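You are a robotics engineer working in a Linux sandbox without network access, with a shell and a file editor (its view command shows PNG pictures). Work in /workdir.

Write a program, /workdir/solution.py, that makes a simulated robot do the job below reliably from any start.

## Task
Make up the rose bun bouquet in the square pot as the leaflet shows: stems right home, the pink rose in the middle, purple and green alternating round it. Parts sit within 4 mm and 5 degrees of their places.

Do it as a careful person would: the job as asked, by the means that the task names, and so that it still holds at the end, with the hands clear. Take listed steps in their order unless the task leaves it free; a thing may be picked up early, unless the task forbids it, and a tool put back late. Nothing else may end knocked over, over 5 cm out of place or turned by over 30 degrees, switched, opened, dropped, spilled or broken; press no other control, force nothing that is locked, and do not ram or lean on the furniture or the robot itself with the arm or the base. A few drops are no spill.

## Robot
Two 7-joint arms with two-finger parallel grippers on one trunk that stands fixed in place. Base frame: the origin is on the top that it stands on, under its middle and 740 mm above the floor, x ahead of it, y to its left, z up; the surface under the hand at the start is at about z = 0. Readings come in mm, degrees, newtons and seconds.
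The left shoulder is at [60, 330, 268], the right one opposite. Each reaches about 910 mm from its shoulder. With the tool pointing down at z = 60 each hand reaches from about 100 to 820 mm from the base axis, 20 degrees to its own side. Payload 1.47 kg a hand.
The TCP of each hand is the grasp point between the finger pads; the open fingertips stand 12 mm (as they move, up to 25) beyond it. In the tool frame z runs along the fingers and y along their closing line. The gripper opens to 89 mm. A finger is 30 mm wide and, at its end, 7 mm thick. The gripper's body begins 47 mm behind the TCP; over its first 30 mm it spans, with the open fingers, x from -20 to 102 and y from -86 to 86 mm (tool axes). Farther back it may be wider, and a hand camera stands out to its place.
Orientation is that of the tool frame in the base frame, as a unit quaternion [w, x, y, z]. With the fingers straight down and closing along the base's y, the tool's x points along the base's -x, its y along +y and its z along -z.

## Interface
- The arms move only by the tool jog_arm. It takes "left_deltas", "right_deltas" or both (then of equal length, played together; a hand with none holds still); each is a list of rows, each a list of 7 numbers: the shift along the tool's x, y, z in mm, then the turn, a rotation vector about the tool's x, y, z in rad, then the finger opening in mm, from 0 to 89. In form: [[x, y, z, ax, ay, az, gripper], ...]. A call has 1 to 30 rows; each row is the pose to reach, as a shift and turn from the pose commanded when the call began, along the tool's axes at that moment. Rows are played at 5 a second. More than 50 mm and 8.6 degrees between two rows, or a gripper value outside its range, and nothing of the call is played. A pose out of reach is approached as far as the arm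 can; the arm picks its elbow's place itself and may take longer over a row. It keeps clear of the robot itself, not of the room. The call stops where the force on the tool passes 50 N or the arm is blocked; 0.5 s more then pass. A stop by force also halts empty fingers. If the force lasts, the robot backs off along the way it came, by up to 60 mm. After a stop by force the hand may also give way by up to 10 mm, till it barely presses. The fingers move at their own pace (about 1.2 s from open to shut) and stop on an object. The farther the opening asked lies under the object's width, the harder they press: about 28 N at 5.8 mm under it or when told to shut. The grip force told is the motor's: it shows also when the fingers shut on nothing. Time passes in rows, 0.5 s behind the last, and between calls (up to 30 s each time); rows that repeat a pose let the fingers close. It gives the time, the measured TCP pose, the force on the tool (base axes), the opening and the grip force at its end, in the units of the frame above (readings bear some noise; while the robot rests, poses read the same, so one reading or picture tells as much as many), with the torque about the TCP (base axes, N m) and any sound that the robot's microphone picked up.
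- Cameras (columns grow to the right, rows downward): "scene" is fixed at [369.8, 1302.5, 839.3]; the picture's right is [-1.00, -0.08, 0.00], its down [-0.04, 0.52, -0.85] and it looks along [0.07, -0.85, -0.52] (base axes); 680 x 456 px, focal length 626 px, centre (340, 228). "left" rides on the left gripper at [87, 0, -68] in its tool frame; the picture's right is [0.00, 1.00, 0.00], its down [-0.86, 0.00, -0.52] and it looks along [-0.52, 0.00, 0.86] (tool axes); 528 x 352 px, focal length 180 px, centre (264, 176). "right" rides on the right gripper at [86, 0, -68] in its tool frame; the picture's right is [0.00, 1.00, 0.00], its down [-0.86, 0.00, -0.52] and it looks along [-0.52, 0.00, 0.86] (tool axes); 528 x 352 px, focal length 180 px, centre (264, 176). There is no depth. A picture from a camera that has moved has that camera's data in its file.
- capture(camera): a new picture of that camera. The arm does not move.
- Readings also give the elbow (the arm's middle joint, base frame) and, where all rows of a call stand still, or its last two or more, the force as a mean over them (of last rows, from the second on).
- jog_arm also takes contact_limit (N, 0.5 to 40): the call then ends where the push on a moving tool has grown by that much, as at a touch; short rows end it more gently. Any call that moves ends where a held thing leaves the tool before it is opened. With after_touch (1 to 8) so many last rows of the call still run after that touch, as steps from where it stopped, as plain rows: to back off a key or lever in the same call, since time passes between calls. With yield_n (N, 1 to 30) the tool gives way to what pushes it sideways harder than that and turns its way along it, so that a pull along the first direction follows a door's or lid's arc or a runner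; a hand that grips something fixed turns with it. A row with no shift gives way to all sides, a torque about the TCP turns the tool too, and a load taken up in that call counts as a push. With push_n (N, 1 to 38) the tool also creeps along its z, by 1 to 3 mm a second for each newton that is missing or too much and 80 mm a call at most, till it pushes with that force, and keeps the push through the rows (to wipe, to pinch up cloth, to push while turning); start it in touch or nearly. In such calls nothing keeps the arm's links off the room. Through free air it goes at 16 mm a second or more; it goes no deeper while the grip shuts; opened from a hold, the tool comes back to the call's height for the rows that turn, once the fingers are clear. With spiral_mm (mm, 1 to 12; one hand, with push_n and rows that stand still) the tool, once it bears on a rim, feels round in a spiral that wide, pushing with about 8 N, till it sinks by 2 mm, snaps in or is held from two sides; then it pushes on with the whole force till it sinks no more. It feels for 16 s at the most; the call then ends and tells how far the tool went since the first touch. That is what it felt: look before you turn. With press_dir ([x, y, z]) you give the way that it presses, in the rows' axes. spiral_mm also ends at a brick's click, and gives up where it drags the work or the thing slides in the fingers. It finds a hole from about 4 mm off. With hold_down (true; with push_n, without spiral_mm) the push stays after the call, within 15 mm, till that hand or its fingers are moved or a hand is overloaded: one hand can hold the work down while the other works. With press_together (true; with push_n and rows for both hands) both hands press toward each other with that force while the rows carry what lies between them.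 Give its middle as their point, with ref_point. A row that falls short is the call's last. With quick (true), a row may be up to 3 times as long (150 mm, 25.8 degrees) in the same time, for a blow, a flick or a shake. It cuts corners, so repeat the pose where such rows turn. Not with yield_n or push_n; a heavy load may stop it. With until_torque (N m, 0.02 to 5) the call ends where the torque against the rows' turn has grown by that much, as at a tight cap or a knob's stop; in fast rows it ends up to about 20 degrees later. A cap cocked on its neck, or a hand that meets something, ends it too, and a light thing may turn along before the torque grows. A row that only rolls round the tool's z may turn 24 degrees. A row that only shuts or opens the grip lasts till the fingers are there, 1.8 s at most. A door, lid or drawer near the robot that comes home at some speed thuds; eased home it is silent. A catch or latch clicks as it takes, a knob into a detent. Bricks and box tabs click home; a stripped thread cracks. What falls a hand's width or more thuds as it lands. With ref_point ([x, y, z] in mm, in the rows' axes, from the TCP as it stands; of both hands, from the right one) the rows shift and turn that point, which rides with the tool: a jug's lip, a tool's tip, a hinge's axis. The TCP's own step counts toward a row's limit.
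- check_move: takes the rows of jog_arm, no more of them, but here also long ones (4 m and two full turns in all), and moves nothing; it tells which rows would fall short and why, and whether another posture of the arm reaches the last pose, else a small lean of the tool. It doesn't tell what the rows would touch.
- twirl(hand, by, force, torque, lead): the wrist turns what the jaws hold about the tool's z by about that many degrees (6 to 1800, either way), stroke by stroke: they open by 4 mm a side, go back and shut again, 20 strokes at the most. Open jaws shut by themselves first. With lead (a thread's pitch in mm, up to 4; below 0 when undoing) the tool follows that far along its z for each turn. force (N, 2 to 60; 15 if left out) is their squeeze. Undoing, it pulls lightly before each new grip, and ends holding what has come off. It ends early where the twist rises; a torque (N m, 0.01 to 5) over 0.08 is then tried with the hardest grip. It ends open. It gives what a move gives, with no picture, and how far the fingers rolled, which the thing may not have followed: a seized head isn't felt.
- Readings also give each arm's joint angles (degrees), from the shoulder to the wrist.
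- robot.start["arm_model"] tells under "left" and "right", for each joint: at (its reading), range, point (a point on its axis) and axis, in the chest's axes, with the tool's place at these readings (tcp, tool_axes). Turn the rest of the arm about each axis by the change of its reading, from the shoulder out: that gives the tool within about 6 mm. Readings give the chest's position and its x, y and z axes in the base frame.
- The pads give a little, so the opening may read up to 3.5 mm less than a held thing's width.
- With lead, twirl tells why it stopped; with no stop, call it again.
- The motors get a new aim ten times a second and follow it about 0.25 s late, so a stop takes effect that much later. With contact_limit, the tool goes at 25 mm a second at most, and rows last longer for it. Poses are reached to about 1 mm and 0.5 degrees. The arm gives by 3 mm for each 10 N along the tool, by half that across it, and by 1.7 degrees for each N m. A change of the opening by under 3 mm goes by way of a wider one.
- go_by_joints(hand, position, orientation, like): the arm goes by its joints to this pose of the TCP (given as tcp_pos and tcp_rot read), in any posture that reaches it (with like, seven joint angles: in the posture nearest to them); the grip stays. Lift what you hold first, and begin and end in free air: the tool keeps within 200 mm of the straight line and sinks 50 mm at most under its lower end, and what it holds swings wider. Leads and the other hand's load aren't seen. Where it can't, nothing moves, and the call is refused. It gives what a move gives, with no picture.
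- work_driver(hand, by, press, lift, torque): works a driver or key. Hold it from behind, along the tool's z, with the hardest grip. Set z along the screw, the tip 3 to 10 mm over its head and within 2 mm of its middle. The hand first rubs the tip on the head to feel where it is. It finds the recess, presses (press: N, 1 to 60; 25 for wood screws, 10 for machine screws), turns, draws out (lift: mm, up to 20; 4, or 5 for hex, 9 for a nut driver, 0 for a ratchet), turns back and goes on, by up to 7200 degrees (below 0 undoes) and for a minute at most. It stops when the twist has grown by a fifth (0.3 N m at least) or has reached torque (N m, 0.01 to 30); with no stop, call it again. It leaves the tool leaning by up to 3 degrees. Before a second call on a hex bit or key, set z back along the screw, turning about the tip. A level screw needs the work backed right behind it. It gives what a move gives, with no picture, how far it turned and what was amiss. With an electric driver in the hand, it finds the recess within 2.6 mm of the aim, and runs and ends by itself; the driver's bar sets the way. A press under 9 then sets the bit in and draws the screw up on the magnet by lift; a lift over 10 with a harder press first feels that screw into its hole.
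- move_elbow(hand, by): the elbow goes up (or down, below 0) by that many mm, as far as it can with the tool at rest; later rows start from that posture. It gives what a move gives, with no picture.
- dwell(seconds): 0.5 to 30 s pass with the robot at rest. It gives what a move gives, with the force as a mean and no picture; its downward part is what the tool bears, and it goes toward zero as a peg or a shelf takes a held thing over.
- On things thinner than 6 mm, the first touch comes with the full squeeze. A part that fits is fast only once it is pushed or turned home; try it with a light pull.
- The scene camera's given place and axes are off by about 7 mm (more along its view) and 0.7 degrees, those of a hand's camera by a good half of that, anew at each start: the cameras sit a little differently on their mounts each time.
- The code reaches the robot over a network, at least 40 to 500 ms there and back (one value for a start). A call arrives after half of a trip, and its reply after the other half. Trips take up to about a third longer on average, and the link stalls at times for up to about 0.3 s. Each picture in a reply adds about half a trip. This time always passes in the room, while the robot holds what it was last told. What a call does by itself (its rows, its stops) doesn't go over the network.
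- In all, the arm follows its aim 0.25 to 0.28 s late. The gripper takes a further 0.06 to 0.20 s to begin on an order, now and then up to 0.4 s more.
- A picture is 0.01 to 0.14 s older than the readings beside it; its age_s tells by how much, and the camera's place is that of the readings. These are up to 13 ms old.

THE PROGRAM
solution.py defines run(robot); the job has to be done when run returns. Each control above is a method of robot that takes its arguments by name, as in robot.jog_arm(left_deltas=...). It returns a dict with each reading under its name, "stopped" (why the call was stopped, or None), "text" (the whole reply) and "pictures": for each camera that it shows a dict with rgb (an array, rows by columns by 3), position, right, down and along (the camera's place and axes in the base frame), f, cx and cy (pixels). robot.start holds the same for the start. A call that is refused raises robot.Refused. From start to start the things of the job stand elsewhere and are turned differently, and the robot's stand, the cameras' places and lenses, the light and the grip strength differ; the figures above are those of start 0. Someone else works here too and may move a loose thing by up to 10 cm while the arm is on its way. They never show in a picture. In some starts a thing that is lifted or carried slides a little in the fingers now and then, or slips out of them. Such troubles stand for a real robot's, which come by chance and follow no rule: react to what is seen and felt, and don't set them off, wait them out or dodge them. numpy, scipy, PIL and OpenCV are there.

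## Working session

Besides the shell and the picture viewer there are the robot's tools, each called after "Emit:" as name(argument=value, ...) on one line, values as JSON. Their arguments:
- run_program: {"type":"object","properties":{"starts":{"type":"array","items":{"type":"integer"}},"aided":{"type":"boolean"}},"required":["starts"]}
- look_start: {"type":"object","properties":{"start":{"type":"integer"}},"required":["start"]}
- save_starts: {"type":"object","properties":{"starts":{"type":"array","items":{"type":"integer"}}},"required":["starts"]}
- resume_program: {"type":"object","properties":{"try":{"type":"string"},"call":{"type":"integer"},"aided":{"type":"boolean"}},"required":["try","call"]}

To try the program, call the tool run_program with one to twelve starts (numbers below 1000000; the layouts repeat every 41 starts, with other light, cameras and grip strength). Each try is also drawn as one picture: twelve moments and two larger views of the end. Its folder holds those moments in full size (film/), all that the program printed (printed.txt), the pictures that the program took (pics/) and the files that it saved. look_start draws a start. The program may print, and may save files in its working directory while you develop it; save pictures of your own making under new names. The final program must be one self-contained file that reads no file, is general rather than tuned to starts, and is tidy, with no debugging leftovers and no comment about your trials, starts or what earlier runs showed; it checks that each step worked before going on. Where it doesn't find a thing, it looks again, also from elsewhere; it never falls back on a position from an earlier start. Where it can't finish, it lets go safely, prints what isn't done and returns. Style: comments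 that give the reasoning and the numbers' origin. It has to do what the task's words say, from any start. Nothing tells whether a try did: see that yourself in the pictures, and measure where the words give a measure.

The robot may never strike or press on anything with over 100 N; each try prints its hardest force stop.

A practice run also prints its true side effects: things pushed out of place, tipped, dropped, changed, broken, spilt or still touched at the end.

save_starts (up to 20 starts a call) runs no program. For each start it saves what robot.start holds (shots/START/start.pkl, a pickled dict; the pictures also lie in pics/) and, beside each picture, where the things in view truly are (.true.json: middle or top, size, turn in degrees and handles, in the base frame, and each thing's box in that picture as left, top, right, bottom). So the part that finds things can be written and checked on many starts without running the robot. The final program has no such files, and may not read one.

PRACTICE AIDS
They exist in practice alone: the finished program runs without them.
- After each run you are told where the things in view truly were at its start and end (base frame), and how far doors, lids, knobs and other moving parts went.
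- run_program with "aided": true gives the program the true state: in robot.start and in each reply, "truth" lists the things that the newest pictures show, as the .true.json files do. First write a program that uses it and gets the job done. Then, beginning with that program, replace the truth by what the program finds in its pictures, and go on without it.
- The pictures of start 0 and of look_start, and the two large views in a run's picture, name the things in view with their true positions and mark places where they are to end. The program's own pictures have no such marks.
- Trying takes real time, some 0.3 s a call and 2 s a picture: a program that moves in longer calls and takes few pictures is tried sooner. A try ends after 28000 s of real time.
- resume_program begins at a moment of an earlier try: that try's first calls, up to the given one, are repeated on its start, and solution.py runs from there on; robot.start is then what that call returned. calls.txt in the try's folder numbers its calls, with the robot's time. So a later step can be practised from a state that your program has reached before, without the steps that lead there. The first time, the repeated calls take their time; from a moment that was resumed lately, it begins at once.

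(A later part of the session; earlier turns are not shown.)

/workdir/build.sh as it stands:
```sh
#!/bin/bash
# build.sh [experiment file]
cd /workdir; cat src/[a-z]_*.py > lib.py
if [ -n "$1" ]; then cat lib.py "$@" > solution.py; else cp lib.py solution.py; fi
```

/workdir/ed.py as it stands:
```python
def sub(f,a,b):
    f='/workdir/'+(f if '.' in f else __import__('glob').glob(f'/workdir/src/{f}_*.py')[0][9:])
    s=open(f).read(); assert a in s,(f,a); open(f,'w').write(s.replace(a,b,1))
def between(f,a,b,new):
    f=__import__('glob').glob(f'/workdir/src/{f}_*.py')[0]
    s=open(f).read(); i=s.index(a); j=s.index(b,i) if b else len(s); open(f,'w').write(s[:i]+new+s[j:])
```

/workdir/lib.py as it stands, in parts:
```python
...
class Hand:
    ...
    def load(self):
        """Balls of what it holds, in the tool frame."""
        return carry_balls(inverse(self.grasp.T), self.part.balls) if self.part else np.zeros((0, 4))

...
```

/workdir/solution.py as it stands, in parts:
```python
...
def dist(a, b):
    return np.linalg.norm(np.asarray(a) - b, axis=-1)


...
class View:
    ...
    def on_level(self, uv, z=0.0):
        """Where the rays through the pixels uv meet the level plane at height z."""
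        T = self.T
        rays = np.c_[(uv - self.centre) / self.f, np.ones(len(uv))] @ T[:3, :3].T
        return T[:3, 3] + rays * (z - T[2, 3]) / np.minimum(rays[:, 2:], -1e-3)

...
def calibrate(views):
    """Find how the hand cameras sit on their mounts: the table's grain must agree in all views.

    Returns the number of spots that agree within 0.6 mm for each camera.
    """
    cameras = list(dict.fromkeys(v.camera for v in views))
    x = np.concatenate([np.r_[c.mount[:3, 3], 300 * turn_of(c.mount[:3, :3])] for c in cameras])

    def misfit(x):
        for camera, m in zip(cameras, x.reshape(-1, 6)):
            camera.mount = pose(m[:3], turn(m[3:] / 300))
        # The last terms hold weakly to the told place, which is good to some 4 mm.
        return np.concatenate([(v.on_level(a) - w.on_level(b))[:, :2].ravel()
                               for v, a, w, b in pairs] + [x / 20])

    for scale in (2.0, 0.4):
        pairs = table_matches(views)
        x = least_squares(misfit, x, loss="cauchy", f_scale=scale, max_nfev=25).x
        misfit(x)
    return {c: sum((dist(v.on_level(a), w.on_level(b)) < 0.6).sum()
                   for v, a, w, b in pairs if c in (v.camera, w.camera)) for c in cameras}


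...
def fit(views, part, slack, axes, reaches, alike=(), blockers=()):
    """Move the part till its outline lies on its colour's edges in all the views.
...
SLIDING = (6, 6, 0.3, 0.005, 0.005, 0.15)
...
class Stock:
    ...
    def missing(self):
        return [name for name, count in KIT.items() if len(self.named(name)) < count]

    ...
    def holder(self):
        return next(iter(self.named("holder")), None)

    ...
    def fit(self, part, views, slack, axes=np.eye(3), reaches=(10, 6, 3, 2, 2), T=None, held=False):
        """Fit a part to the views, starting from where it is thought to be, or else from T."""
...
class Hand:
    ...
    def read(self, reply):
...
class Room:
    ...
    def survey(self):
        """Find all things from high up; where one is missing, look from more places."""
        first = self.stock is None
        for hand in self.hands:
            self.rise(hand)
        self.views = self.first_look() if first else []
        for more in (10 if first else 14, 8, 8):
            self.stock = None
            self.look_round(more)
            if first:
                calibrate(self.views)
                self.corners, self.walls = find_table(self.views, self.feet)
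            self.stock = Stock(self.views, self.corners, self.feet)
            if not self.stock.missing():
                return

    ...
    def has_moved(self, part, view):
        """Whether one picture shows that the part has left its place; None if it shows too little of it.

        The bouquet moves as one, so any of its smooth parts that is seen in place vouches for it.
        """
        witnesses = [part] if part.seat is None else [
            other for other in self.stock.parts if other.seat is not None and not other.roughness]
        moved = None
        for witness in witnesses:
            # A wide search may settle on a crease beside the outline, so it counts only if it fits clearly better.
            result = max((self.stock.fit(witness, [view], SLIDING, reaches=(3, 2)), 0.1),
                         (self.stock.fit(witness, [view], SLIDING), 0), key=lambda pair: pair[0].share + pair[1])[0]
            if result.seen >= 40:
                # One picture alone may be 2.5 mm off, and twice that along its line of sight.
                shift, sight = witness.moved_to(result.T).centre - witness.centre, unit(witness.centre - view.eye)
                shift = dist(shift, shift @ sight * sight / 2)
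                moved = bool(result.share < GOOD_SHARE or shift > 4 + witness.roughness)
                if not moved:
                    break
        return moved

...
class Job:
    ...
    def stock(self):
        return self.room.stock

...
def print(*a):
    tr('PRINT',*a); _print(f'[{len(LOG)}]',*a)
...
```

```bash
cd /workdir && cat > e_.py <<'E'
from ed import *
between('j','''            result = max((self.stock.fit(witness''','''            if result.seen >= 40''','''            close = self.stock.fit(witness, [view], SLIDING, reaches=(3, 2))
            wide = self.stock.fit(witness, [view], SLIDING)
            result = wide if wide.share > close.share + 0.1 else close
''')
sub('e','Returns the number of spots that agree within 0.6 mm for each camera.','Tells whether it worked: for each camera, 100 spots or more then agree within 0.6 mm.')
sub('e','''    return {c: sum((dist(v.on_level(a), w.on_level(b)) < 0.6).sum()
                   for v, a, w, b in pairs if c in (v.camera, w.camera)) for c in cameras}''','''    return all(sum((dist(v.on_level(a), w.on_level(b)) < 0.6).sum()
                   for v, a, w, b in pairs if camera in (v.camera, w.camera)) >= 100 for camera in cameras)''')
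sub('j','''            if first:
                calibrate(self.views)
                self.corners''','''            calibrated = not first or calibrate(self.views)
            if first:
                self.corners''')
sub('j','if not self.stock.missing():','if calibrated and not self.stock.missing():')
E
python e_.py; ./build.sh; python -c "import ast;ast.parse(open('solution.py').read())"; awk 'length>120' solution.py; grep -n -i -E 'start [0-9]|trial|earlier run|debug|open\(|pickle|truth|TODO' solution.py; grep -n -A18 'def survey' solution.py; wc -l solution.py; tail -8 solution.py
```

```text
1733:    def survey(self):
1734-        """Find all things from high up; where one is missing, look from more places."""
1735-        first = self.stock is None
1736-        for hand in self.hands:
1737-            self.rise(hand)
1738-        self.views = self.first_look() if first else []
1739-        for more in (10 if first else 14, 8, 8):
1740-            self.stock = None
1741-            self.look_round(more)
1742-            calibrated = not first or calibrate(self.views)
1743-            if first:
1744-                self.corners, self.walls = find_table(self.views, self.feet)
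1745-            self.stock = Stock(self.views, self.corners, self.feet)
1746-            if calibrated and not self.stock.missing():
1747-                return
1748-
1749-    def rise(self, hand):
1750-        """Bring the empty hand up over everything, straight up as far as that way is free."""
1751-        T = shifted(hand.T, np.outer(np.arange(0, max(400 - hand.T[2, 3], 1), 15), UP))
2533 solution.py
        return [f"{count} x {name}" for name, count in left.items() if count] or ["the last inspection"]


def run(robot):
    job = Job(robot)
    done = job.work()
    job.leave()
    print("The bouquet is made up." if done else "Not done: " + ", ".join(job.open_points()) + ".")
```

Emit:
run_program(starts=[30,31,32,33,34,35,36,37,38,39,40])

```text
start 30: the program ran to its end; ended at 1183 s after 648 calls; force stops 0; side effects: none; picture: runs/029_start30/film.png
truly, at the start (base frame, mm): square gift pot middle [486.0, 254.0, 44.0], turned -154.0 degrees; stem holder middle [628.0, 447.0, 82.0], turned -12.0 degrees; pink steamed rose middle [374.0, 35.0, 29.0], turned -146.0 degrees; cupped stem middle [905.0, 359.0, 15.0], turned -17.0 degrees; purple steamed rose middle [324.0, 219.0, 21.0], turned 121.0 degrees; cupped stem middle [858.0, 153.0, 15.0], turned -41.0 degrees; green steamed rose middle [273.0, 64.0, 29.0], turned 25.0 degrees; cupped stem middle [684.0, 79.0, 15.0], turned -57.0 degrees; purple steamed rose middle [462.0, 38.0, 29.0], turned -6.0 degrees; cupped stem middle [558.0, 180.0, 35.0], turned 64.0 degrees; green steamed rose middle [338.0, -47.0, 29.0], turned 64.0 degrees; leaflet middle [505.0, -210.0, 133.0], turned -141.0 degrees; bun board middle [374.0, 35.0, 4.0], turned -146.0 degrees; stem rack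 middle [699.0, 286.0, 20.0], turned -136.0 degrees
truly, at the end (base frame, mm): square gift pot middle [486.0, 255.0, 44.0], turned -154.0 degrees; stem holder middle [485.0, 254.0, 128.0], turned -64.0 degrees; pink steamed rose middle [485.0, 255.0, 217.0], turned -109.0 degrees; cupped stem middle [499.0, 294.0, 114.0], turned 14.0 degrees; purple steamed rose middle [507.0, 319.0, 173.0], turned -179.0 degrees; cupped stem middle [445.0, 267.0, 114.0], turned 20.0 degrees; green steamed rose middle [550.0, 231.0, 173.0], turned 71.0 degrees; cupped stem middle [471.0, 214.0, 114.0], turned -154.0 degrees; purple steamed rose middle [462.0, 189.0, 173.0], turned 24.0 degrees; cupped stem middle [525.0, 240.0, 114.0], turned 162.0 degrees; green steamed rose middle [419.0, 275.0, 173.0], turned 130.0 degrees; ball of twine middle [296.0, -437.0, 35.0], turned -135.0 degrees; stem rack middle [699.0, 286.0, 20.0], turned -136.0 degrees
Setback: the holder has shifted.
Setback: the holder is not where it was.
Setback: the stem is not where it was.
Setback: the stem is not to be found.
The bouquet is made up.

start 31: the program ran to its end; ended at 723 s after 421 calls; force stops 0; side effects: none; picture: runs/029_start31/film.png
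truly, at the start (base frame, mm): square gift pot middle [483.0, 284.0, 44.0], turned 149.0 degrees; stem holder middle [628.0, 444.0, 82.0], turned 70.0 degrees; pink steamed rose middle [283.0, 110.0, 29.0], turned -165.0 degrees; cupped stem middle [896.0, 274.0, 15.0], turned -176.0 degrees; purple steamed rose middle [331.0, 229.0, 24.0], turned -1.0 degrees; cupped stem middle [675.0, 237.0, 66.0], turned -137.0 degrees; green steamed rose middle [199.0, 137.0, 29.0], turned -95.0 degrees; cupped stem middle [755.0, 118.0, 15.0], turned 126.0 degrees; purple steamed rose middle [383.0, 79.0, 29.0], turned -160.0 degrees; cupped stem middle [574.0, 85.0, 15.0], turned -50.0 degrees; green steamed rose middle [222.0, 46.0, 29.0], turned 45.0 degrees; leaflet middle [581.0, -149.0, 133.0], turned -136.0 degrees; bun board middle [283.0, 110.0, 4.0], turned -165.0 degrees; stem rack middle [644.0, 206.0, 20.0], turned -137.0 degrees
truly, at the end (base frame, mm): square gift pot middle [483.0, 284.0, 44.0], turned 149.0 degrees; stem holder middle [484.0, 284.0, 128.0], turned 59.0 degrees; pink steamed rose middle [484.0, 284.0, 217.0], turned -126.0 degrees; cupped stem middle [495.0, 243.0, 114.0], turned -137.0 degrees; purple steamed rose middle [469.0, 351.0, 173.0], turned 80.0 degrees; cupped stem middle [443.0, 274.0, 114.0], turned 2.0 degrees; green steamed rose middle [418.0, 269.0, 173.0], turned -90.0 degrees; cupped stem middle [474.0, 325.0, 114.0], turned -18.0 degrees; purple steamed rose middle [502.0, 218.0, 173.0], turned 152.0 degrees; cupped stem middle [525.0, 294.0, 114.0], turned 121.0 degrees; green steamed rose middle [551.0, 300.0, 173.0], turned 137.0 degrees; leaflet middle [581.0, -149.0, 133.0], turned -136.0 degrees; stem rack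 middle [643.0, 206.0, 20.0], turned -137.0 degrees; ball of twine middle [296.0, -437.0, 35.0], turned -135.0 degrees
The bouquet is made up.

start 32: the program ran to its end; ended at 842 s after 476 calls; force stops 0; side effects: none; picture: runs/029_start32/film.png
truly, at the start (base frame, mm): square gift pot middle [522.0, 265.0, 44.0], turned 29.0 degrees; stem holder middle [556.0, 473.0, 82.0], turned -52.0 degrees; pink steamed rose middle [378.0, 21.0, 29.0], turned -141.0 degrees; cupped stem middle [871.0, 187.0, 15.0], turned 146.0 degrees; purple steamed rose middle [388.0, 131.0, 29.0], turned 82.0 degrees; cupped stem middle [877.0, 294.0, 15.0], turned -67.0 degrees; green steamed rose middle [290.0, 10.0, 29.0], turned -71.0 degrees; cupped stem middle [760.0, 235.0, 15.0], turned 136.0 degrees; purple steamed rose middle [461.0, 39.0, 29.0], turned -4.0 degrees; cupped stem middle [624.0, 155.0, 15.0], turned -88.0 degrees; green steamed rose middle [349.0, -63.0, 29.0], turned 69.0 degrees; leaflet middle [516.0, -183.0, 133.0], turned -141.0 degrees; stem rack middle [719.0, 301.0, 20.0], turned -135.0 degrees; bun board middle [378.0, 21.0, 4.0], turned -141.0 degrees
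truly, at the end (base frame, mm): square gift pot middle [522.0, 265.0, 44.0], turned 29.0 degrees; stem holder middle [521.0, 264.0, 128.0], turned -61.0 degrees; pink steamed rose middle [521.0, 263.0, 217.0], turned -108.0 degrees; cupped stem middle [533.0, 304.0, 114.0], turned 70.0 degrees; purple steamed rose middle [541.0, 330.0, 173.0], turned 129.0 degrees; cupped stem middle [481.0, 275.0, 114.0], turned 109.0 degrees; green steamed rose middle [588.0, 245.0, 173.0], turned -43.0 degrees; cupped stem middle [562.0, 253.0, 114.0], turned -6.0 degrees; purple steamed rose middle [502.0, 198.0, 173.0], turned 0.0 degrees; cupped stem middle [510.0, 223.0, 114.0], turned 121.0 degrees; green steamed rose middle [455.0, 281.0, 173.0], turned 40.0 degrees; leaflet middle [516.0, -183.0, 133.0], turned -141.0 degrees; ball of twine middle [296.0, -437.0, 35.0], turned -135.0 degrees
Setback: the pink rose is not where it was.
The bouquet is made up.

start 33: the program ran to its end; ended at 782 s after 457 calls; force stops 0; side effects: none; picture: runs/029_start33/film.png
truly, at the start (base frame, mm): square gift pot middle [454.0, 262.0, 44.0], turned -30.0 degrees; stem holder middle [543.0, 448.0, 82.0], turned 40.0 degrees; pink steamed rose middle [390.0, 42.0, 29.0], turned -137.0 degrees; cupped stem middle [874.0, 331.0, 15.0], turned 75.0 degrees; purple steamed rose middle [277.0, 182.0, 21.0], turned 165.0 degrees; cupped stem middle [762.0, 188.0, 15.0], turned 89.0 degrees; green steamed rose middle [303.0, 26.0, 29.0], turned -67.0 degrees; cupped stem middle [660.0, 270.0, 66.0], turned -139.0 degrees; purple steamed rose middle [477.0, 58.0, 29.0], turned 3.0 degrees; cupped stem middle [691.0, 108.0, 15.0], turned -104.0 degrees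; green steamed rose middle [366.0, -44.0, 29.0], turned 73.0 degrees; leaflet middle [521.0, -171.0, 133.0], turned -135.0 degrees; bun board middle [390.0, 42.0, 4.0], turned -137.0 degrees
truly, at the end (base frame, mm): square gift pot middle [454.0, 262.0, 44.0], turned -30.0 degrees; stem holder middle [453.0, 262.0, 128.0], turned 60.0 degrees; pink steamed rose middle [451.0, 263.0, 217.0], turned -115.0 degrees; cupped stem middle [463.0, 222.0, 114.0], turned 163.0 degrees; purple steamed rose middle [470.0, 196.0, 173.0], turned 134.0 degrees; cupped stem middle [442.0, 303.0, 114.0], turned -16.0 degrees; green steamed rose middle [386.0, 244.0, 173.0], turned -45.0 degrees; cupped stem middle [412.0, 251.0, 114.0], turned -163.0 degrees; purple steamed rose middle [435.0, 328.0, 173.0], turned 76.0 degrees; cupped stem middle [493.0, 273.0, 114.0], turned -24.0 degrees; green steamed rose middle [519.0, 280.0, 173.0], turned 164.0 degrees; leaflet middle [521.0, -171.0, 133.0], turned -135.0 degrees; ball of twine middle [296.0, -437.0, 35.0], turned -135.0 degrees; bun board middle [390.0, 42.0, 4.0], turned -137.0 degrees
Setback: the left arm was stopped: stopped (left hand): the held thing left the tool; the commanded pose is now the measured one.
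Setback: the left hand has lost its load.
The bouquet is made up.

start 34: the program ran to its end; ended at 720 s after 392 calls; force stops 0; side effects: none; picture: runs/029_start34/film.png
truly, at the start (base frame, mm): square gift pot middle [486.0, 185.0, 44.0], turned -140.0 degrees; stem holder middle [573.0, 362.0, 82.0], turned -48.0 degrees; pink steamed rose middle [334.0, -21.0, 29.0], turned -153.0 degrees; cupped stem middle [865.0, 376.0, 66.0], turned -140.0 degrees; purple steamed rose middle [344.0, 263.0, 21.0], turned -133.0 degrees; cupped stem middle [801.0, 323.0, 66.0], turned -140.0 degrees; green steamed rose middle [184.0, -6.0, 26.0], turned 92.0 degrees; cupped stem middle [793.0, 244.0, 15.0], turned -40.0 degrees; purple steamed rose middle [440.0, -3.0, 29.0], turned 130.0 degrees; cupped stem middle [584.0, 113.0, 15.0], turned 101.0 degrees; green steamed rose middle [288.0, -96.0, 29.0], turned 57.0 degrees; leaflet middle [538.0, -216.0, 133.0], turned -133.0 degrees; bun board middle [334.0, -21.0, 4.0], turned -153.0 degrees; stem rack middle [768.0, 294.0, 20.0], turned -140.0 degrees
truly, at the end (base frame, mm): square gift pot middle [486.0, 185.0, 44.0], turned -140.0 degrees; stem holder middle [485.0, 185.0, 128.0], turned -50.0 degrees; pink steamed rose middle [484.0, 185.0, 217.0], turned -113.0 degrees; cupped stem middle [443.0, 188.0, 114.0], turned -89.0 degrees; purple steamed rose middle [476.0, 116.0, 173.0], turned -155.0 degrees; cupped stem middle [527.0, 181.0, 114.0], turned -114.0 degrees; green steamed rose middle [553.0, 178.0, 173.0], turned 129.0 degrees; cupped stem middle [480.0, 143.0, 114.0], turned 166.0 degrees; purple steamed rose middle [492.0, 253.0, 173.0], turned -157.0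 degrees; cupped stem middle [489.0, 227.0, 114.0], turned -38.0 degrees; green steamed rose middle [416.0, 190.0, 173.0], turned 77.0 degrees; leaflet middle [538.0, -216.0, 133.0], turned -133.0 degrees; ball of twine middle [296.0, -437.0, 35.0], turned -135.0 degrees; bun board middle [334.0, -21.0, 4.0], turned -153.0 degrees
The bouquet is made up.

start 35: the program ran to its end; ended at 972 s after 525 calls; force stops 0; side effects: none; picture: runs/029_start35/film.png
truly, at the start (base frame, mm): square gift pot middle [375.0, 9.0, 44.0], turned 24.0 degrees; stem holder middle [240.0, -196.0, 82.0], turned -88.0 degrees; pink steamed rose middle [580.0, 161.0, 29.0], turned -1.0 degrees; cupped stem middle [-153.0, 46.0, 15.0], turned 138.0 degrees; purple steamed rose middle [569.0, -12.0, 21.0], turned 36.0 degrees; cupped stem middle [123.0, 139.0, 66.0], turned -2.0 degrees; green steamed rose middle [630.0, -130.0, 21.0], turned 25.0 degrees; cupped stem middle [239.0, 324.0, 15.0], turned 130.0 degrees; purple steamed rose middle [505.0, 209.0, 29.0], turned 139.0 degrees; cupped stem middle [290.0, 203.0, 15.0], turned -122.0 degrees; green steamed rose middle [655.0, 207.0, 29.0], turned -151.0 degrees; stem rack middle [166.0, 139.0, 20.0], turned -2.0 degrees; leaflet middle [576.0, 379.0, 133.0], turned -4.0 degrees; bun board middle [580.0, 161.0, 4.0], turned -1.0 degrees
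truly, at the end (base frame, mm): square gift pot middle [375.0, 9.0, 44.0], turned 24.0 degrees; stem holder middle [377.0, 9.0, 128.0], turned -66.0 degrees; pink steamed rose middle [377.0, 8.0, 217.0], turned -37.0 degrees; cupped stem middle [361.0, -30.0, 114.0], turned -51.0 degrees; purple steamed rose middle [441.0, -15.0, 173.0], turned 36.0 degrees; cupped stem middle [337.0, 24.0, 114.0], turned -86.0 degrees; green steamed rose middle [352.0, -54.0, 173.0], turned -45.0 degrees; cupped stem middle [416.0, -6.0, 114.0], turned -141.0 degrees; purple steamed rose middle [313.0, 34.0, 173.0], turned -149.0 degrees; cupped stem middle [392.0, 48.0, 114.0], turned -52.0 degrees; green steamed rose middle [401.0, 73.0, 173.0], turned -144.0 degrees; stem rack middle [166.0, 139.0, 20.0], turned -2.0 degrees
Setback: no free way for the right arm.
Setback: the stem is not where it was.
The bouquet is made up.

start 36: the program ran to its end; ended at 825 s after 425 calls; force stops 0; side effects: none; picture: runs/029_start36/film.png
truly, at the start (base frame, mm): square gift pot middle [434.0, 266.0, 44.0], turned 156.0 degrees; stem holder middle [556.0, 410.0, 82.0], turned -50.0 degrees; pink steamed rose middle [369.0, 37.0, 29.0], turned -125.0 degrees; cupped stem middle [863.0, 248.0, 15.0], turned 128.0 degrees; purple steamed rose middle [304.0, 119.0, 25.0], turned 94.0 degrees; cupped stem middle [769.0, 392.0, 66.0], turned -134.0 degrees; green steamed rose middle [169.0, 68.0, 21.0], turned 158.0 degrees; cupped stem middle [773.0, 174.0, 15.0], turned -85.0 degrees; purple steamed rose middle [443.0, 84.0, 29.0], turned 63.0 degrees; cupped stem middle [604.0, 130.0, 15.0], turned 45.0 degrees; green steamed rose middle [364.0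, -51.0, 29.0], turned 85.0 degrees; leaflet middle [513.0, -163.0, 133.0], turned -136.0 degrees; bun board middle [369.0, 37.0, 4.0], turned -125.0 degrees
truly, at the end (base frame, mm): square gift pot middle [434.0, 266.0, 44.0], turned 156.0 degrees; stem holder middle [433.0, 266.0, 128.0], turned -24.0 degrees; pink steamed rose middle [434.0, 267.0, 217.0], turned -100.0 degrees; cupped stem middle [473.0, 281.0, 114.0], turned -17.0 degrees; purple steamed rose middle [369.0, 242.0, 173.0], turned 52.0 degrees; cupped stem middle [418.0, 306.0, 114.0], turned 162.0 degrees; green steamed rose middle [457.0, 202.0, 173.0], turned 118.0 degrees; cupped stem middle [394.0, 252.0, 114.0], turned 152.0 degrees; purple steamed rose middle [497.0, 290.0, 173.0], turned 93.0 degrees; cupped stem middle [448.0, 227.0, 114.0], turned 158.0 degrees; green steamed rose middle [410.0, 331.0, 173.0], turned 169.0 degrees; leaflet middle [513.0, -163.0, 133.0], turned -136.0 degrees; bun board middle [369.0, 37.0, 4.0], turned -125.0 degrees; ball of twine middle [296.0, -437.0, 35.0], turned -135.0 degrees
The bouquet is made up.

start 37: the program ran to its end; ended at 825 s after 443 calls; force stops 0; side effects: none; picture: runs/029_start37/film.png
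truly, at the start (base frame, mm): square gift pot middle [416.0, 187.0, 44.0], turned 109.0 degrees; stem holder middle [540.0, 314.0, 82.0], turned -138.0 degrees; pink steamed rose middle [294.0, -44.0, 29.0], turned -109.0 degrees; cupped stem middle [813.0, 230.0, 15.0], turned -25.0 degrees; purple steamed rose middle [237.0, 78.0, 26.0], turned -40.0 degrees; cupped stem middle [715.0, 29.0, 15.0], turned 30.0 degrees; green steamed rose middle [121.0, 56.0, 21.0], turned -18.0 degrees; cupped stem middle [618.0, 197.0, 66.0], turned -135.0 degrees; purple steamed rose middle [386.0, 29.0, 29.0], turned 122.0 degrees; cupped stem middle [552.0, 66.0, 15.0], turned -96.0 degrees; green steamed rose middle [314.0, -131.0, 29.0], turned 101.0 degrees; leaflet middle [442.0, -290.0, 133.0], turned -134.0 degrees; stem rack middle [649.0, 228.0, 20.0], turned -135.0 degrees; bun board middle [294.0, -44.0, 4.0], turned -109.0 degrees
truly, at the end (base frame, mm): square gift pot middle [416.0, 187.0, 44.0], turned 109.0 degrees; stem holder middle [416.0, 187.0, 128.0], turned -162.0 degrees; pink steamed rose middle [416.0, 187.0, 217.0], turned -71.0 degrees; cupped stem middle [435.0, 224.0, 114.0], turned -60.0 degrees; purple steamed rose middle [448.0, 247.0, 173.0], turned 86.0 degrees; cupped stem middle [397.0, 149.0, 114.0], turned 71.0 degrees; green steamed rose middle [355.0, 217.0, 173.0], turned 47.0 degrees; cupped stem middle [379.0, 206.0, 114.0], turned -101.0 degrees; purple steamed rose middle [386.0, 125.0, 173.0], turned 83.0 degrees; cupped stem middle [454.0, 167.0, 114.0], turned -59.0 degrees; green steamed rose middle [477.0, 156.0, 173.0], turned 148.0 degrees; leaflet middle [442.0, -290.0, 133.0], turned -134.0 degrees; stem rack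 middle [649.0, 227.0, 20.0], turned -135.0 degrees
The bouquet is made up.

start 38: the program ran to its end; ended at 876 s after 447 calls; force stops 0; side effects: none; picture: runs/029_start38/film.png
truly, at the start (base frame, mm): square gift pot middle [530.0, 284.0, 44.0], turned -161.0 degrees; stem holder middle [620.0, 556.0, 82.0], turned 56.0 degrees; pink steamed rose middle [373.0, 90.0, 29.0], turned -120.0 degrees; cupped stem middle [863.0, 209.0, 15.0], turned 9.0 degrees; purple steamed rose middle [314.0, 268.0, 21.0], turned 61.0 degrees; cupped stem middle [714.0, 96.0, 15.0], turned 135.0 degrees; green steamed rose middle [295.0, 49.0, 29.0], turned -50.0 degrees; cupped stem middle [689.0, 268.0, 66.0], turned -135.0 degrees; purple steamed rose middle [461.0, 126.0, 29.0], turned 23.0 degrees; cupped stem middle [629.0, 210.0, 66.0], turned -135.0 degrees; green steamed rose middle [376.0, 2.0, 29.0], turned 90.0 degrees; leaflet middle [544.0, -150.0, 133.0], turned -141.0 degrees; bun board middle [373.0, 90.0, 4.0], turned -120.0 degrees; stem rack middle [720.0, 298.0, 20.0], turned -135.0 degrees
truly, at the end (base frame, mm): square gift pot middle [530.0, 284.0, 44.0], turned -161.0 degrees; stem holder middle [531.0, 284.0, 128.0], turned 19.0 degrees; pink steamed rose middle [530.0, 283.0, 217.0], turned -92.0 degrees; cupped stem middle [550.0, 322.0, 114.0], turned -25.0 degrees; purple steamed rose middle [500.0, 222.0, 173.0], turned 43.0 degrees; cupped stem middle [493.0, 303.0, 114.0], turned -174.0 degrees; green steamed rose middle [470.0, 315.0, 173.0], turned 27.0 degrees; cupped stem middle [512.0, 246.0, 114.0], turned 80.0 degrees; purple steamed rose middle [562.0, 345.0, 173.0], turned 111.0 degrees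; cupped stem middle [569.0, 266.0, 114.0], turned -110.0 degrees; green steamed rose middle [593.0, 254.0, 173.0], turned 57.0 degrees; leaflet middle [544.0, -150.0, 133.0], turned -141.0 degrees; stem rack middle [720.0, 298.0, 20.0], turned -135.0 degrees; ball of twine middle [296.0, -437.0, 35.0], turned -135.0 degrees
Setback: the stem has slipped.
Setback: the left hand has lost its load.
The bouquet is made up.

start 39: the program ran to its end; ended at 1843 s after 903 calls; force stops 0; side effects: none; picture: runs/029_start39/film.png
truly, at the start (base frame, mm): square gift pot middle [492.0, 187.0, 44.0], turned -61.0 degrees; stem holder middle [503.0, 448.0, 82.0], turned 70.0 degrees; pink steamed rose middle [366.0, -4.0, 29.0], turned -143.0 degrees; cupped stem middle [928.0, 338.0, 15.0], turned -172.0 degrees; purple steamed rose middle [398.0, 79.0, 29.0], turned -143.0 degrees; cupped stem middle [794.0, 338.0, 35.0], turned 87.0 degrees; green steamed rose middle [191.0, 123.0, 21.0], turned 21.0 degrees; cupped stem middle [701.0, 61.0, 15.0], turned 114.0 degrees; purple steamed rose middle [454.0, 3.0, 29.0], turned -3.0 degrees; cupped stem middle [633.0, 128.0, 15.0], turned -74.0 degrees; green steamed rose middle [361.0, -95.0, 29.0], turned -19.0 degrees; leaflet middle [497.0, -198.0, 133.0], turned -138.0 degrees; bun board middle [366.0, -4.0, 4.0], turned -143.0 degrees
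truly, at the end (base frame, mm): square gift pot middle [492.0, 187.0, 44.0], turned -61.0 degrees; stem holder middle [493.0, 186.0, 128.0], turned 28.0 degrees; pink steamed rose middle [492.0, 187.0, 217.0], turned -115.0 degrees; cupped stem middle [505.0, 227.0, 114.0], turned -39.0 degrees; purple steamed rose middle [511.0, 253.0, 173.0], turned -120.0 degrees; cupped stem middle [533.0, 174.0, 114.0], turned -24.0 degrees; green steamed rose middle [428.0, 206.0, 173.0], turned -135.0 degrees; cupped stem middle [452.0, 198.0, 114.0], turned 2.0 degrees; purple steamed rose middle [474.0, 120.0, 173.0], turned 18.0 degrees; cupped stem middle [481.0, 146.0, 114.0], turned 118.0 degrees; green steamed rose middle [558.0, 165.0, 173.0], turned 115.0 degrees; leaflet middle [497.0, -198.0, 133.0], turned -138.0 degrees; ball of twine middle [296.0, -437.0, 35.0], turned -135.0 degrees
Setback: the left hand fell short (stopped in row 7 (left hand): the held thing left the tool; the commanded pose is now the measured one).
Setback: the left hand has lost its load.
Setback: the left arm was stopped: stopped (left hand): the held thing left the tool; the commanded pose is now the measured one.
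Setback: the left hand has lost its load.
Setback: the green rose has slipped.
Setback: the right hand has lost its load.
Setback: the left hand fell short (stopped in row 7 (left hand): the held thing left the tool; the commanded pose is now the measured one).
Setback: the left hand has lost its load.
Setback: the green rose has slipped.
Setback: the right hand has lost its load.
Setback: the green rose has shifted.
Setback: the green rose is not where it was.
The bouquet is made up.

start 40: the program ran to its end; ended at 995 s after 571 calls; force stops 0; side effects: none; picture: runs/029_start40/film.png
truly, at the start (base frame, mm): square gift pot middle [419.0, 312.0, 44.0], turned 23.0 degrees; stem holder middle [558.0, 481.0, 82.0], turned 16.0 degrees; pink steamed rose middle [271.0, 80.0, 29.0], turned -129.0 degrees; cupped stem middle [865.0, 188.0, 15.0], turned 165.0 degrees; purple steamed rose middle [213.0, 172.0, 25.0], turned 51.0 degrees; cupped stem middle [723.0, 148.0, 15.0], turned -46.0 degrees; green steamed rose middle [126.0, 65.0, 24.0], turned -29.0 degrees; cupped stem middle [653.0, 303.0, 66.0], turned -135.0 degrees; purple steamed rose middle [345.0, 54.0, 29.0], turned -142.0 degrees; cupped stem middle [614.0, 189.0, 15.0], turned 105.0 degrees; green steamed rose middle [250.0, 3.0, 29.0], turned 73.0 degrees; leaflet middle [513.0, -140.0, 133.0], turned -138.0 degrees; bun board middle [271.0, 80.0, 4.0], turned -129.0 degrees
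truly, at the end (base frame, mm): square gift pot middle [419.0, 312.0, 44.0], turned 23.0 degrees; stem holder middle [419.0, 311.0, 128.0], turned 23.0 degrees; pink steamed rose middle [419.0, 311.0, 217.0], turned -86.0 degrees; cupped stem middle [434.0, 351.0, 114.0], turned -17.0 degrees; purple steamed rose middle [444.0, 375.0, 173.0], turned -161.0 degrees; cupped stem middle [403.0, 272.0, 114.0], turned 173.0 degrees; green steamed rose middle [482.0, 287.0, 173.0], turned 38.0 degrees; cupped stem middle [380.0, 327.0, 114.0], turned -62.0 degrees; purple steamed rose middle [393.0, 248.0, 173.0], turned -129.0 degrees; cupped stem middle [458.0, 296.0, 114.0], turned -103.0 degrees; green steamed rose middle [356.0, 339.0, 173.0], turned -122.0 degrees; leaflet middle [513.0, -140.0, 133.0], turned -138.0 degrees; bun board middle [271.0, 80.0, 4.0], turned -129.0 degrees; ball of twine middle [260.0, -402.0, 35.0], turned -135.0 degrees
Setback: the holder has slipped.
Setback: the left hand has lost its load.
Setback: the right hand fell short (stopped in row 8 (right hand): the held thing left the tool; the commanded pose is now the measured one).
Setback: the right hand has lost its load.
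The bouquet is made up.
```

```bash
cd /workdir && cp solution.py final_029.py && cat > t43.py <<'E'
import numpy as np
# pot(x,y,yaw) holder(x,y,yaw) pink, stems, purple, green  -- from the "truly at the end" lines of try 029
D={30:((486,255,-154),(485,254,-64),(485,255),[(499,294),(445,267),(471,214),(525,240)],[(507,319),(462,189)],[(550,231),(419,275)]),
31:((483,284,149),(484,284,59),(484,284),[(495,243),(443,274),(474,325),(525,294)],[(469,351),(502,218)],[(418,269),(551,300)]),
32:((522,265,29),(521,264,-61),(521,263),[(533,304),(481,275),(562,253),(510,223)],[(541,330),(502,198)],[(588,245),(455,281)]),
33:((454,262,-30),(453,262,60),(451,263),[(463,222),(442,303),(412,251),(493,273)],[(470,196),(435,328)],[(386,244),(519,280)]),
34:((486,185,-140),(485,185,-50),(484,185),[(443,188),(527,181),(480,143),(489,227)],[(476,116),(492,253)],[(553,178),(416,190)]),
35:((375,9,24),(377,9,-66),(377,8),[(361,-30),(337,24),(416,-6),(392,48)],[(441,-15),(313,34)],[(352,-54),(401,73)]),
36:((434,266,156),(433,266,-24),(434,267),[(473,281),(418,306),(394,252),(448,227)],[(369,242),(497,290)],[(457,202),(410,331)]),
37:((416,187,109),(416,187,-162),(416,187),[(435,224),(397,149),(379,206),(454,167)],[(448,247),(386,125)],[(355,217),(477,156)]),
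38:((530,284,-161),(531,284,19),(530,283),[(550,322),(493,303),(512,246),(569,266)],[(500,222),(562,345)],[(470,315),(593,254)]),
39:((492,187,-61),(493,186,28),(492,187),[(505,227),(533,174),(452,198),(481,146)],[(511,253),(474,120)],[(428,206),(558,165)]),
40:((419,312,23),(419,311,23),(419,311),[(434,351),(403,272),(380,327),(458,296)],[(444,375),(393,248)],[(482,287),(356,339)])}
for s,(pot,h,pink,st,pu,gr) in D.items():
    a=np.radians(pot[2]+45+90*np.arange(4)); u=np.c_[np.cos(a),np.sin(a)]; c=np.array(pot[:2])
    e=lambda P,r:np.linalg.norm(np.array(P)[:,None]-c-r*u,axis=2)
    print(s,'holder %.1f/%d deg'%(np.hypot(*(h[:2]-c)),(h[2]-pot[2]+45)%90-45),'pink %.1f'%np.hypot(*(pink-c)),'stems %.1f'%e(st,42).min(1).max(),'roses %.1f'%e(pu+gr,68.5).min(1).max(),'slots purple',e(pu,68.5).argmin(1),'green',e(gr,68.5).argmin(1))
E
python t43.py; cat runs/029_start39/printed.txt | cut -c1-150; head -5 runs/029_start39/calls.txt; grep -n -i -E 'left the tool|thud' runs/029_start39/calls.txt | cut -c1-200
```

```text
30 holder 1.4/0 deg pink 1.0 stems 2.1 roses 3.2 slots purple [2 0] green [1 3]
31 holder 1.0/0 deg pink 1.0 stems 1.9 roses 2.6 slots purple [3 1] green [0 2]
32 holder 1.4/0 deg pink 2.2 stems 1.7 roses 3.1 slots purple [0 2] green [3 1]
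33 holder 1.0/0 deg pink 3.2 stems 2.0 roses 1.9 slots purple [3 1] green [2 0]
34 holder 1.0/0 deg pink 2.0 stems 2.3 roses 4.1 slots purple [0 2] green [1 3]
35 holder 2.0/0 deg pink 2.2 stems 2.0 roses 2.1 slots purple [3 1] green [2 0]
36 holder 1.0/0 deg pink 1.0 stems 1.3 roses 1.5 slots purple [0 2] green [1 3]
37 holder 0.0/-1 deg pink 0.0 stems 1.6 roses 2.5 slots purple [3 1] green [0 2]
38 holder 1.0/0 deg pink 1.0 stems 1.6 roses 2.1 slots purple [0 2] green [3 1]
39 holder 1.4/-1 deg pink 0.0 stems 1.6 roses 3.1 slots purple [1 3] green [2 0]
40 holder 1.0/0 deg pink 1.0 stems 1.1 roses 1.4 slots purple [0 2] green [3 1]
Setback: the left hand fell short (stopped in row 7 (left hand): the held thing left the tool; the commanded pose is now the measured one).
Setback: the left hand has lost its load.
Setback: the left arm was stopped: stopped (left hand): the held thing left the tool; the commanded pose is now the measured one.
Setback: the left hand has lost its load.
Setback: the green rose has slipped.
Setback: the right hand has lost its load.
Setback: the left hand fell short (stopped in row 7 (left hand): the held thing left the tool; the commanded pose is now the measured one).
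Setback: the left hand has lost its load.
Setback: the green rose has slipped.
Setback: the right hand has lost its load.
Setback: the green rose has shifted.
Setback: the green rose is not where it was.
The bouquet is made up.
1 1.4 s jog_arm
2 2.7 s jog_arm
3 4.0 s jog_arm
4 5.4 s jog_arm
5 6.5 s go_by_joints
```

View /workdir/runs/029_start39/film.png

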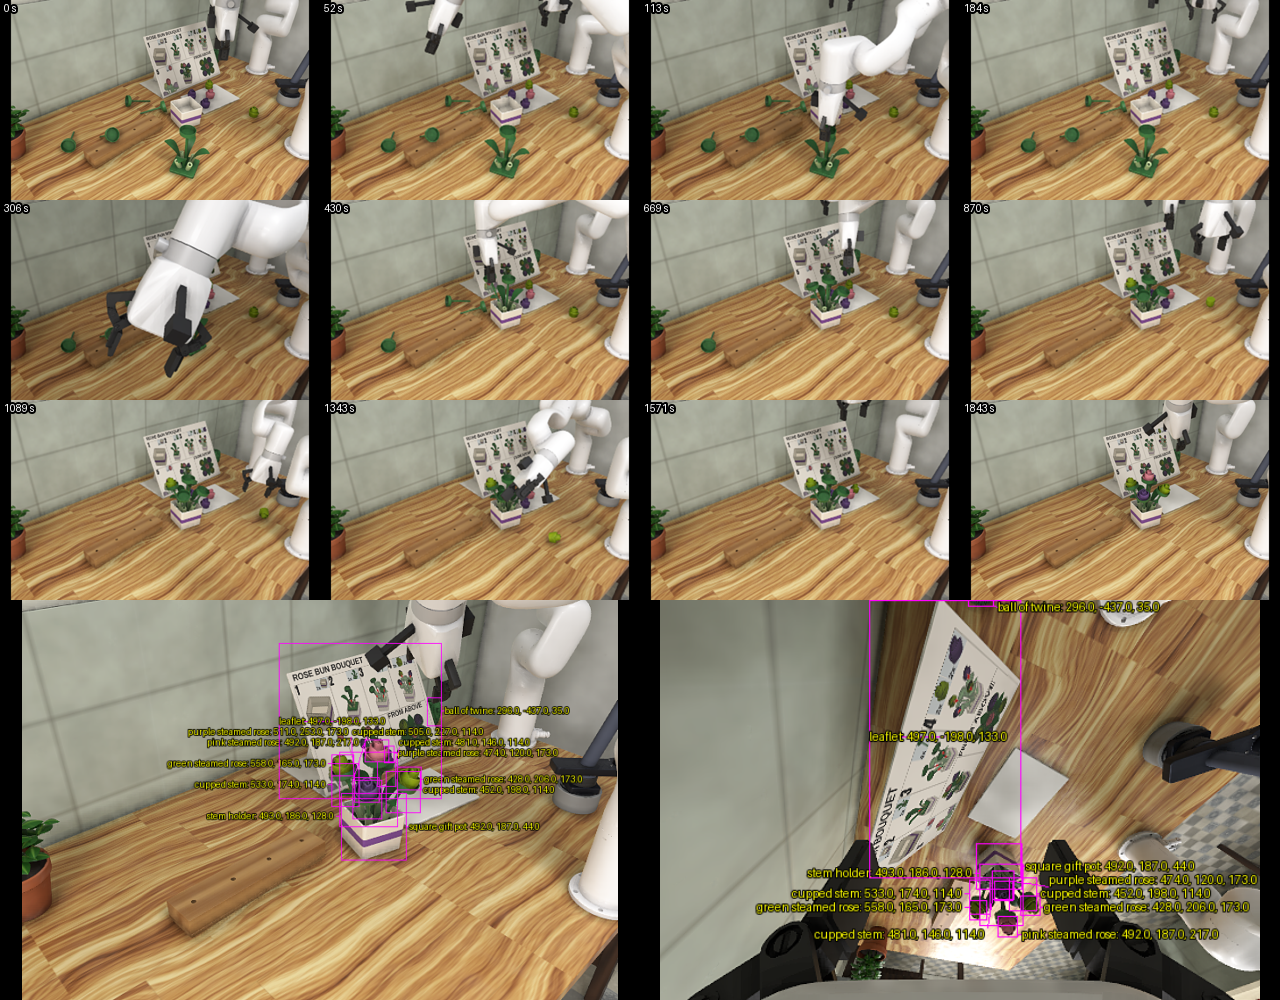

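Emit:
save_starts(starts=[40])

```text
shots/40: start.pkl, pics/000_scene.true.json, pics/000_right.true.json, pics/000_left.true.json
```

```bash
cd /workdir && python - <<'E'
import json,glob,os,numpy as np
for f in glob.glob('shots/40/pics/*.true.json'):
    d=json.load(open(f)); d=d if isinstance(d,list) else d.get('things',d)
    print([(t['name'],t['centre']) for t in d if 'twine' in t['name']])
F=sorted(glob.glob('runs/029_start39/pics/*.json'),key=lambda f:int(os.path.basename(f).split('_')[0]))
print(len(F),json.load(open(F[20])))
for f in F[3:]:
    d=json.load(open(f)); p=np.round(d['position']).astype(int)
    if p[2]<200: print(os.path.basename(f)[:-5],p,end=' | ')
E
cat pics.py; sed -n 500,520p runs/029_start39/calls.txt
```

```text
[]
[]
[]
297 {'position': [407.7, -28.0, 460.5], 'right': [0.7623, -0.6472, 0.0035], 'down': [-0.5559, -0.6519, 0.5156], 'along': [-0.3315, -0.395, -0.8568], 'f': 180.3, 'cx': 264.0, 'cy': 176.0, 'age_s': 0.075}
225_left [688 213  89] | 233_left [780 354 181] | 260_left [763 164 168] | 263_left [716  -9 196] | 267_left [819 136 174] | 269_left [824 125 106] | 272_left [823 125 195] | 275_left [650 338 197] | 281_left [603 356 190] | 283_left [722 414 114] | 288_left [606 369 194] | 290_left [579 408 143] | 298_left [407 327 199] | 313_left [714 105 171] | 317_left [547 -22 128] | 322_left [723 153 168] | 324_left [722 153  99] | 327_left [722 151 189] | 330_left [607 358 187] | 337_left [591 453 175] | 339_left [449 575 106] | 343_left [458 458 194] | 345_left [499 432 142] | 357_left [376  50 181] | 370_left [872 430 174] | 373_left [883 236 160] | 378_left [922 375 165] | 391_left [608 389 175] | 393_left [473 487 182] | 397_left [582 394 195] | 399_left [557 434 142] | 410_left [610 328 184] | 427_left [214 -88 121] | 430_left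 [277 -94 182] | 432_left [278 -92 112] | 434_left [278 -92 112] | 455_right [268 222 156] | 457_right [118  90 189] | 460_right [105 124 174] | 462_right [105 123 104] | 464_right [105 123 104] | 466_right [105 122 193] | 533_right [161 102 194] | 535_right [185 -51 175] | 537_right [321  35 156] | 539_right [218 226 146] | 543_right [273 196  89] | 545_right [252 159  34] | 547_right [252 159  34] | 549_right [252 159 124] | 560_right [150  24 163] | 563_right [184 188 189] | 565_right [351 230 110] | 568_right [302  42 137] | 571_right [285 236  93] | 573_right [250 212  36] | 575_right [250 211  36] | 577_right [248 213 126] | 580_right [264 372 193] | 589_left [352 417 134] | 592_left [350 167 129] | 598_left [449 300 167] | 604_left [187 312 147] | 606_left [207 315  81] | 609_left [207 315  81] | 673_right [261 236 184] | 677_right [398 252 193] | 683_right [328 123 101] | 687_right [213 272 169] | 689_right [215 294 101] | 691_right [216 294 102] | 693_right [211 267 188] | 749_left [499 410 193] | 762_right [239  77 141] | 765_right [225 -30 182] | 767_right [225 -30 111] | 775_left [404  34 158] | 777_left [ 269 -127  187] | 779_left [152 -95  91] | 781_left [238  47 171] | 845_left [403 -37 199] | 847_left [224 -96 172] | 850_left [ 341 -143  182] | 853_left [ 339 -143  112] | 855_left [ 339 -143  112] | 874_left [370 -17 176] | 876_left [307 133 184] | 880_left [399  -8 182] | 882_left [399  -8 113] | 884_left [400  -8 114] | 909_left [535  -6 198] | 911_left [ 403 -125  137] | 914_left [543   7 182] | 916_left [542   4 112] | 918_left [542   4 113] | 937_left [272 -48 166] | 939_left [ 404 -149  141] | 942_left [382 -89 181] | 944_left [382 -89 111] | 946_left [383 -89 112] | import sys,glob,cv2,os,numpy as np
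# pics.py run i,j,k cols scale
P=[f for f in sorted(glob.glob(f'runs/{sys.argv[1]}/pics/*.png'),key=lambda f:int(os.path.basename(f).split('_')[0])) if not os.path.basename(f).startswith('000')]
I=[j for a in sys.argv[2].split(',') for j in (range(int(a.split('-')[0]),int(a.split('-')[1])+1) if '-' in a else [int(a)])]
s=float(sys.argv[4]); c=int(sys.argv[3]); ims=[]
for i in I:
    im=cv2.resize(cv2.imread(P[i]),(int(528*s),int(352*s)),interpolation=cv2.INTER_CUBIC); cv2.putText(im,str(i),(3,20),0,.7,(0,255,255),2); ims.append(im)
while len(ims)%c: ims.append(ims[0]*0)
cv2.imwrite('v/a.png',np.vstack([np.hstack(ims[i:i+c]) for i in range(0,len(ims),c)]))
500 1060.2 s jog_arm
501 1062.2 s jog_arm
502 1077.9 s go_by_joints
503 1079.8 s jog_arm
504 1081.8 s go_by_joints
505 1084.1 s go_by_joints
506 1084.3 s capture
507 1088.6 s go_by_joints
508 1089.0 s capture
509 1091.7 s go_by_joints
510 1092.0 s capture
511 1094.2 s go_by_joints
512 1097.1 s go_by_joints
513 1097.3 s capture
514 1124.2 s jog_arm
515 1127.7 s go_by_joints
516 1128.0 s capture
517 1132.1 s jog_arm
518 1132.4 s capture
519 1134.3 s jog_arm
520 1134.7 s capture
```

```bash
cd /workdir && cat > pk.py <<'E'
import sys,glob,cv2,numpy as np
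run,ids,c,s=sys.argv[1],sys.argv[2].split(','),int(sys.argv[3]),float(sys.argv[4]); ims=[]
for i in ids:
    im=cv2.resize(cv2.imread(glob.glob(f'runs/{run}/pics/{i}_*.png')[0]),None,fx=s,fy=s,interpolation=cv2.INTER_CUBIC); cv2.putText(im,i,(3,20),0,.7,(0,255,255),2); ims.append(im)
while len(ims)%c: ims.append(ims[0]*0)
cv2.imwrite('v/a.png',np.vstack([np.hstack(ims[i:i+c]) for i in range(0,len(ims),c)]))
E
ls runs/029_start39/pics/*.png | xargs -n1 basename | sed 's/.png//' | awk -F_ '$1>=455 && $1<=800' | tr '\n' ' '; python pk.py 029_start39 460,464,466,539,543,547,549,565,571,575,577,598,604,606,609,683,687,689,691,693 4 0.8
```

```text
455_right 457_right 460_right 462_right 464_right 466_right 474_left 478_right 480_left 482_left 485_left 487_left 489_left 496_left 498_right 501_right 503_right 505_right 507_right 509_right 521_right 523_right 525_right 529_right 533_right 535_right 537_right 539_right 543_right 545_right 547_right 549_right 552_right 560_right 563_right 565_right 568_right 571_right 573_right 575_right 577_right 580_right 589_left 592_left 595_left 598_left 604_left 606_left 609_left 619_left 621_left 623_left 626_left 628_left 631_left 635_left 638_right 640_right 645_right 654_right 656_right 658_right 660_right 665_left 667_left 673_right 677_right 679_right 683_right 687_right 689_right 691_right 693_right 697_right 705_right 707_right 709_left 712_left 715_left 720_left 723_left 727_left 729_left 731_right 733_right 735_right 737_right 739_right 742_left 744_left 746_left 749_left 751_left 754_left 760_right 762_right 765_right 767_right 775_left 777_left 779_left 781_left 786_left 788_left 790_right 792_right 794_left 796_left 798_left 800_left 
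```

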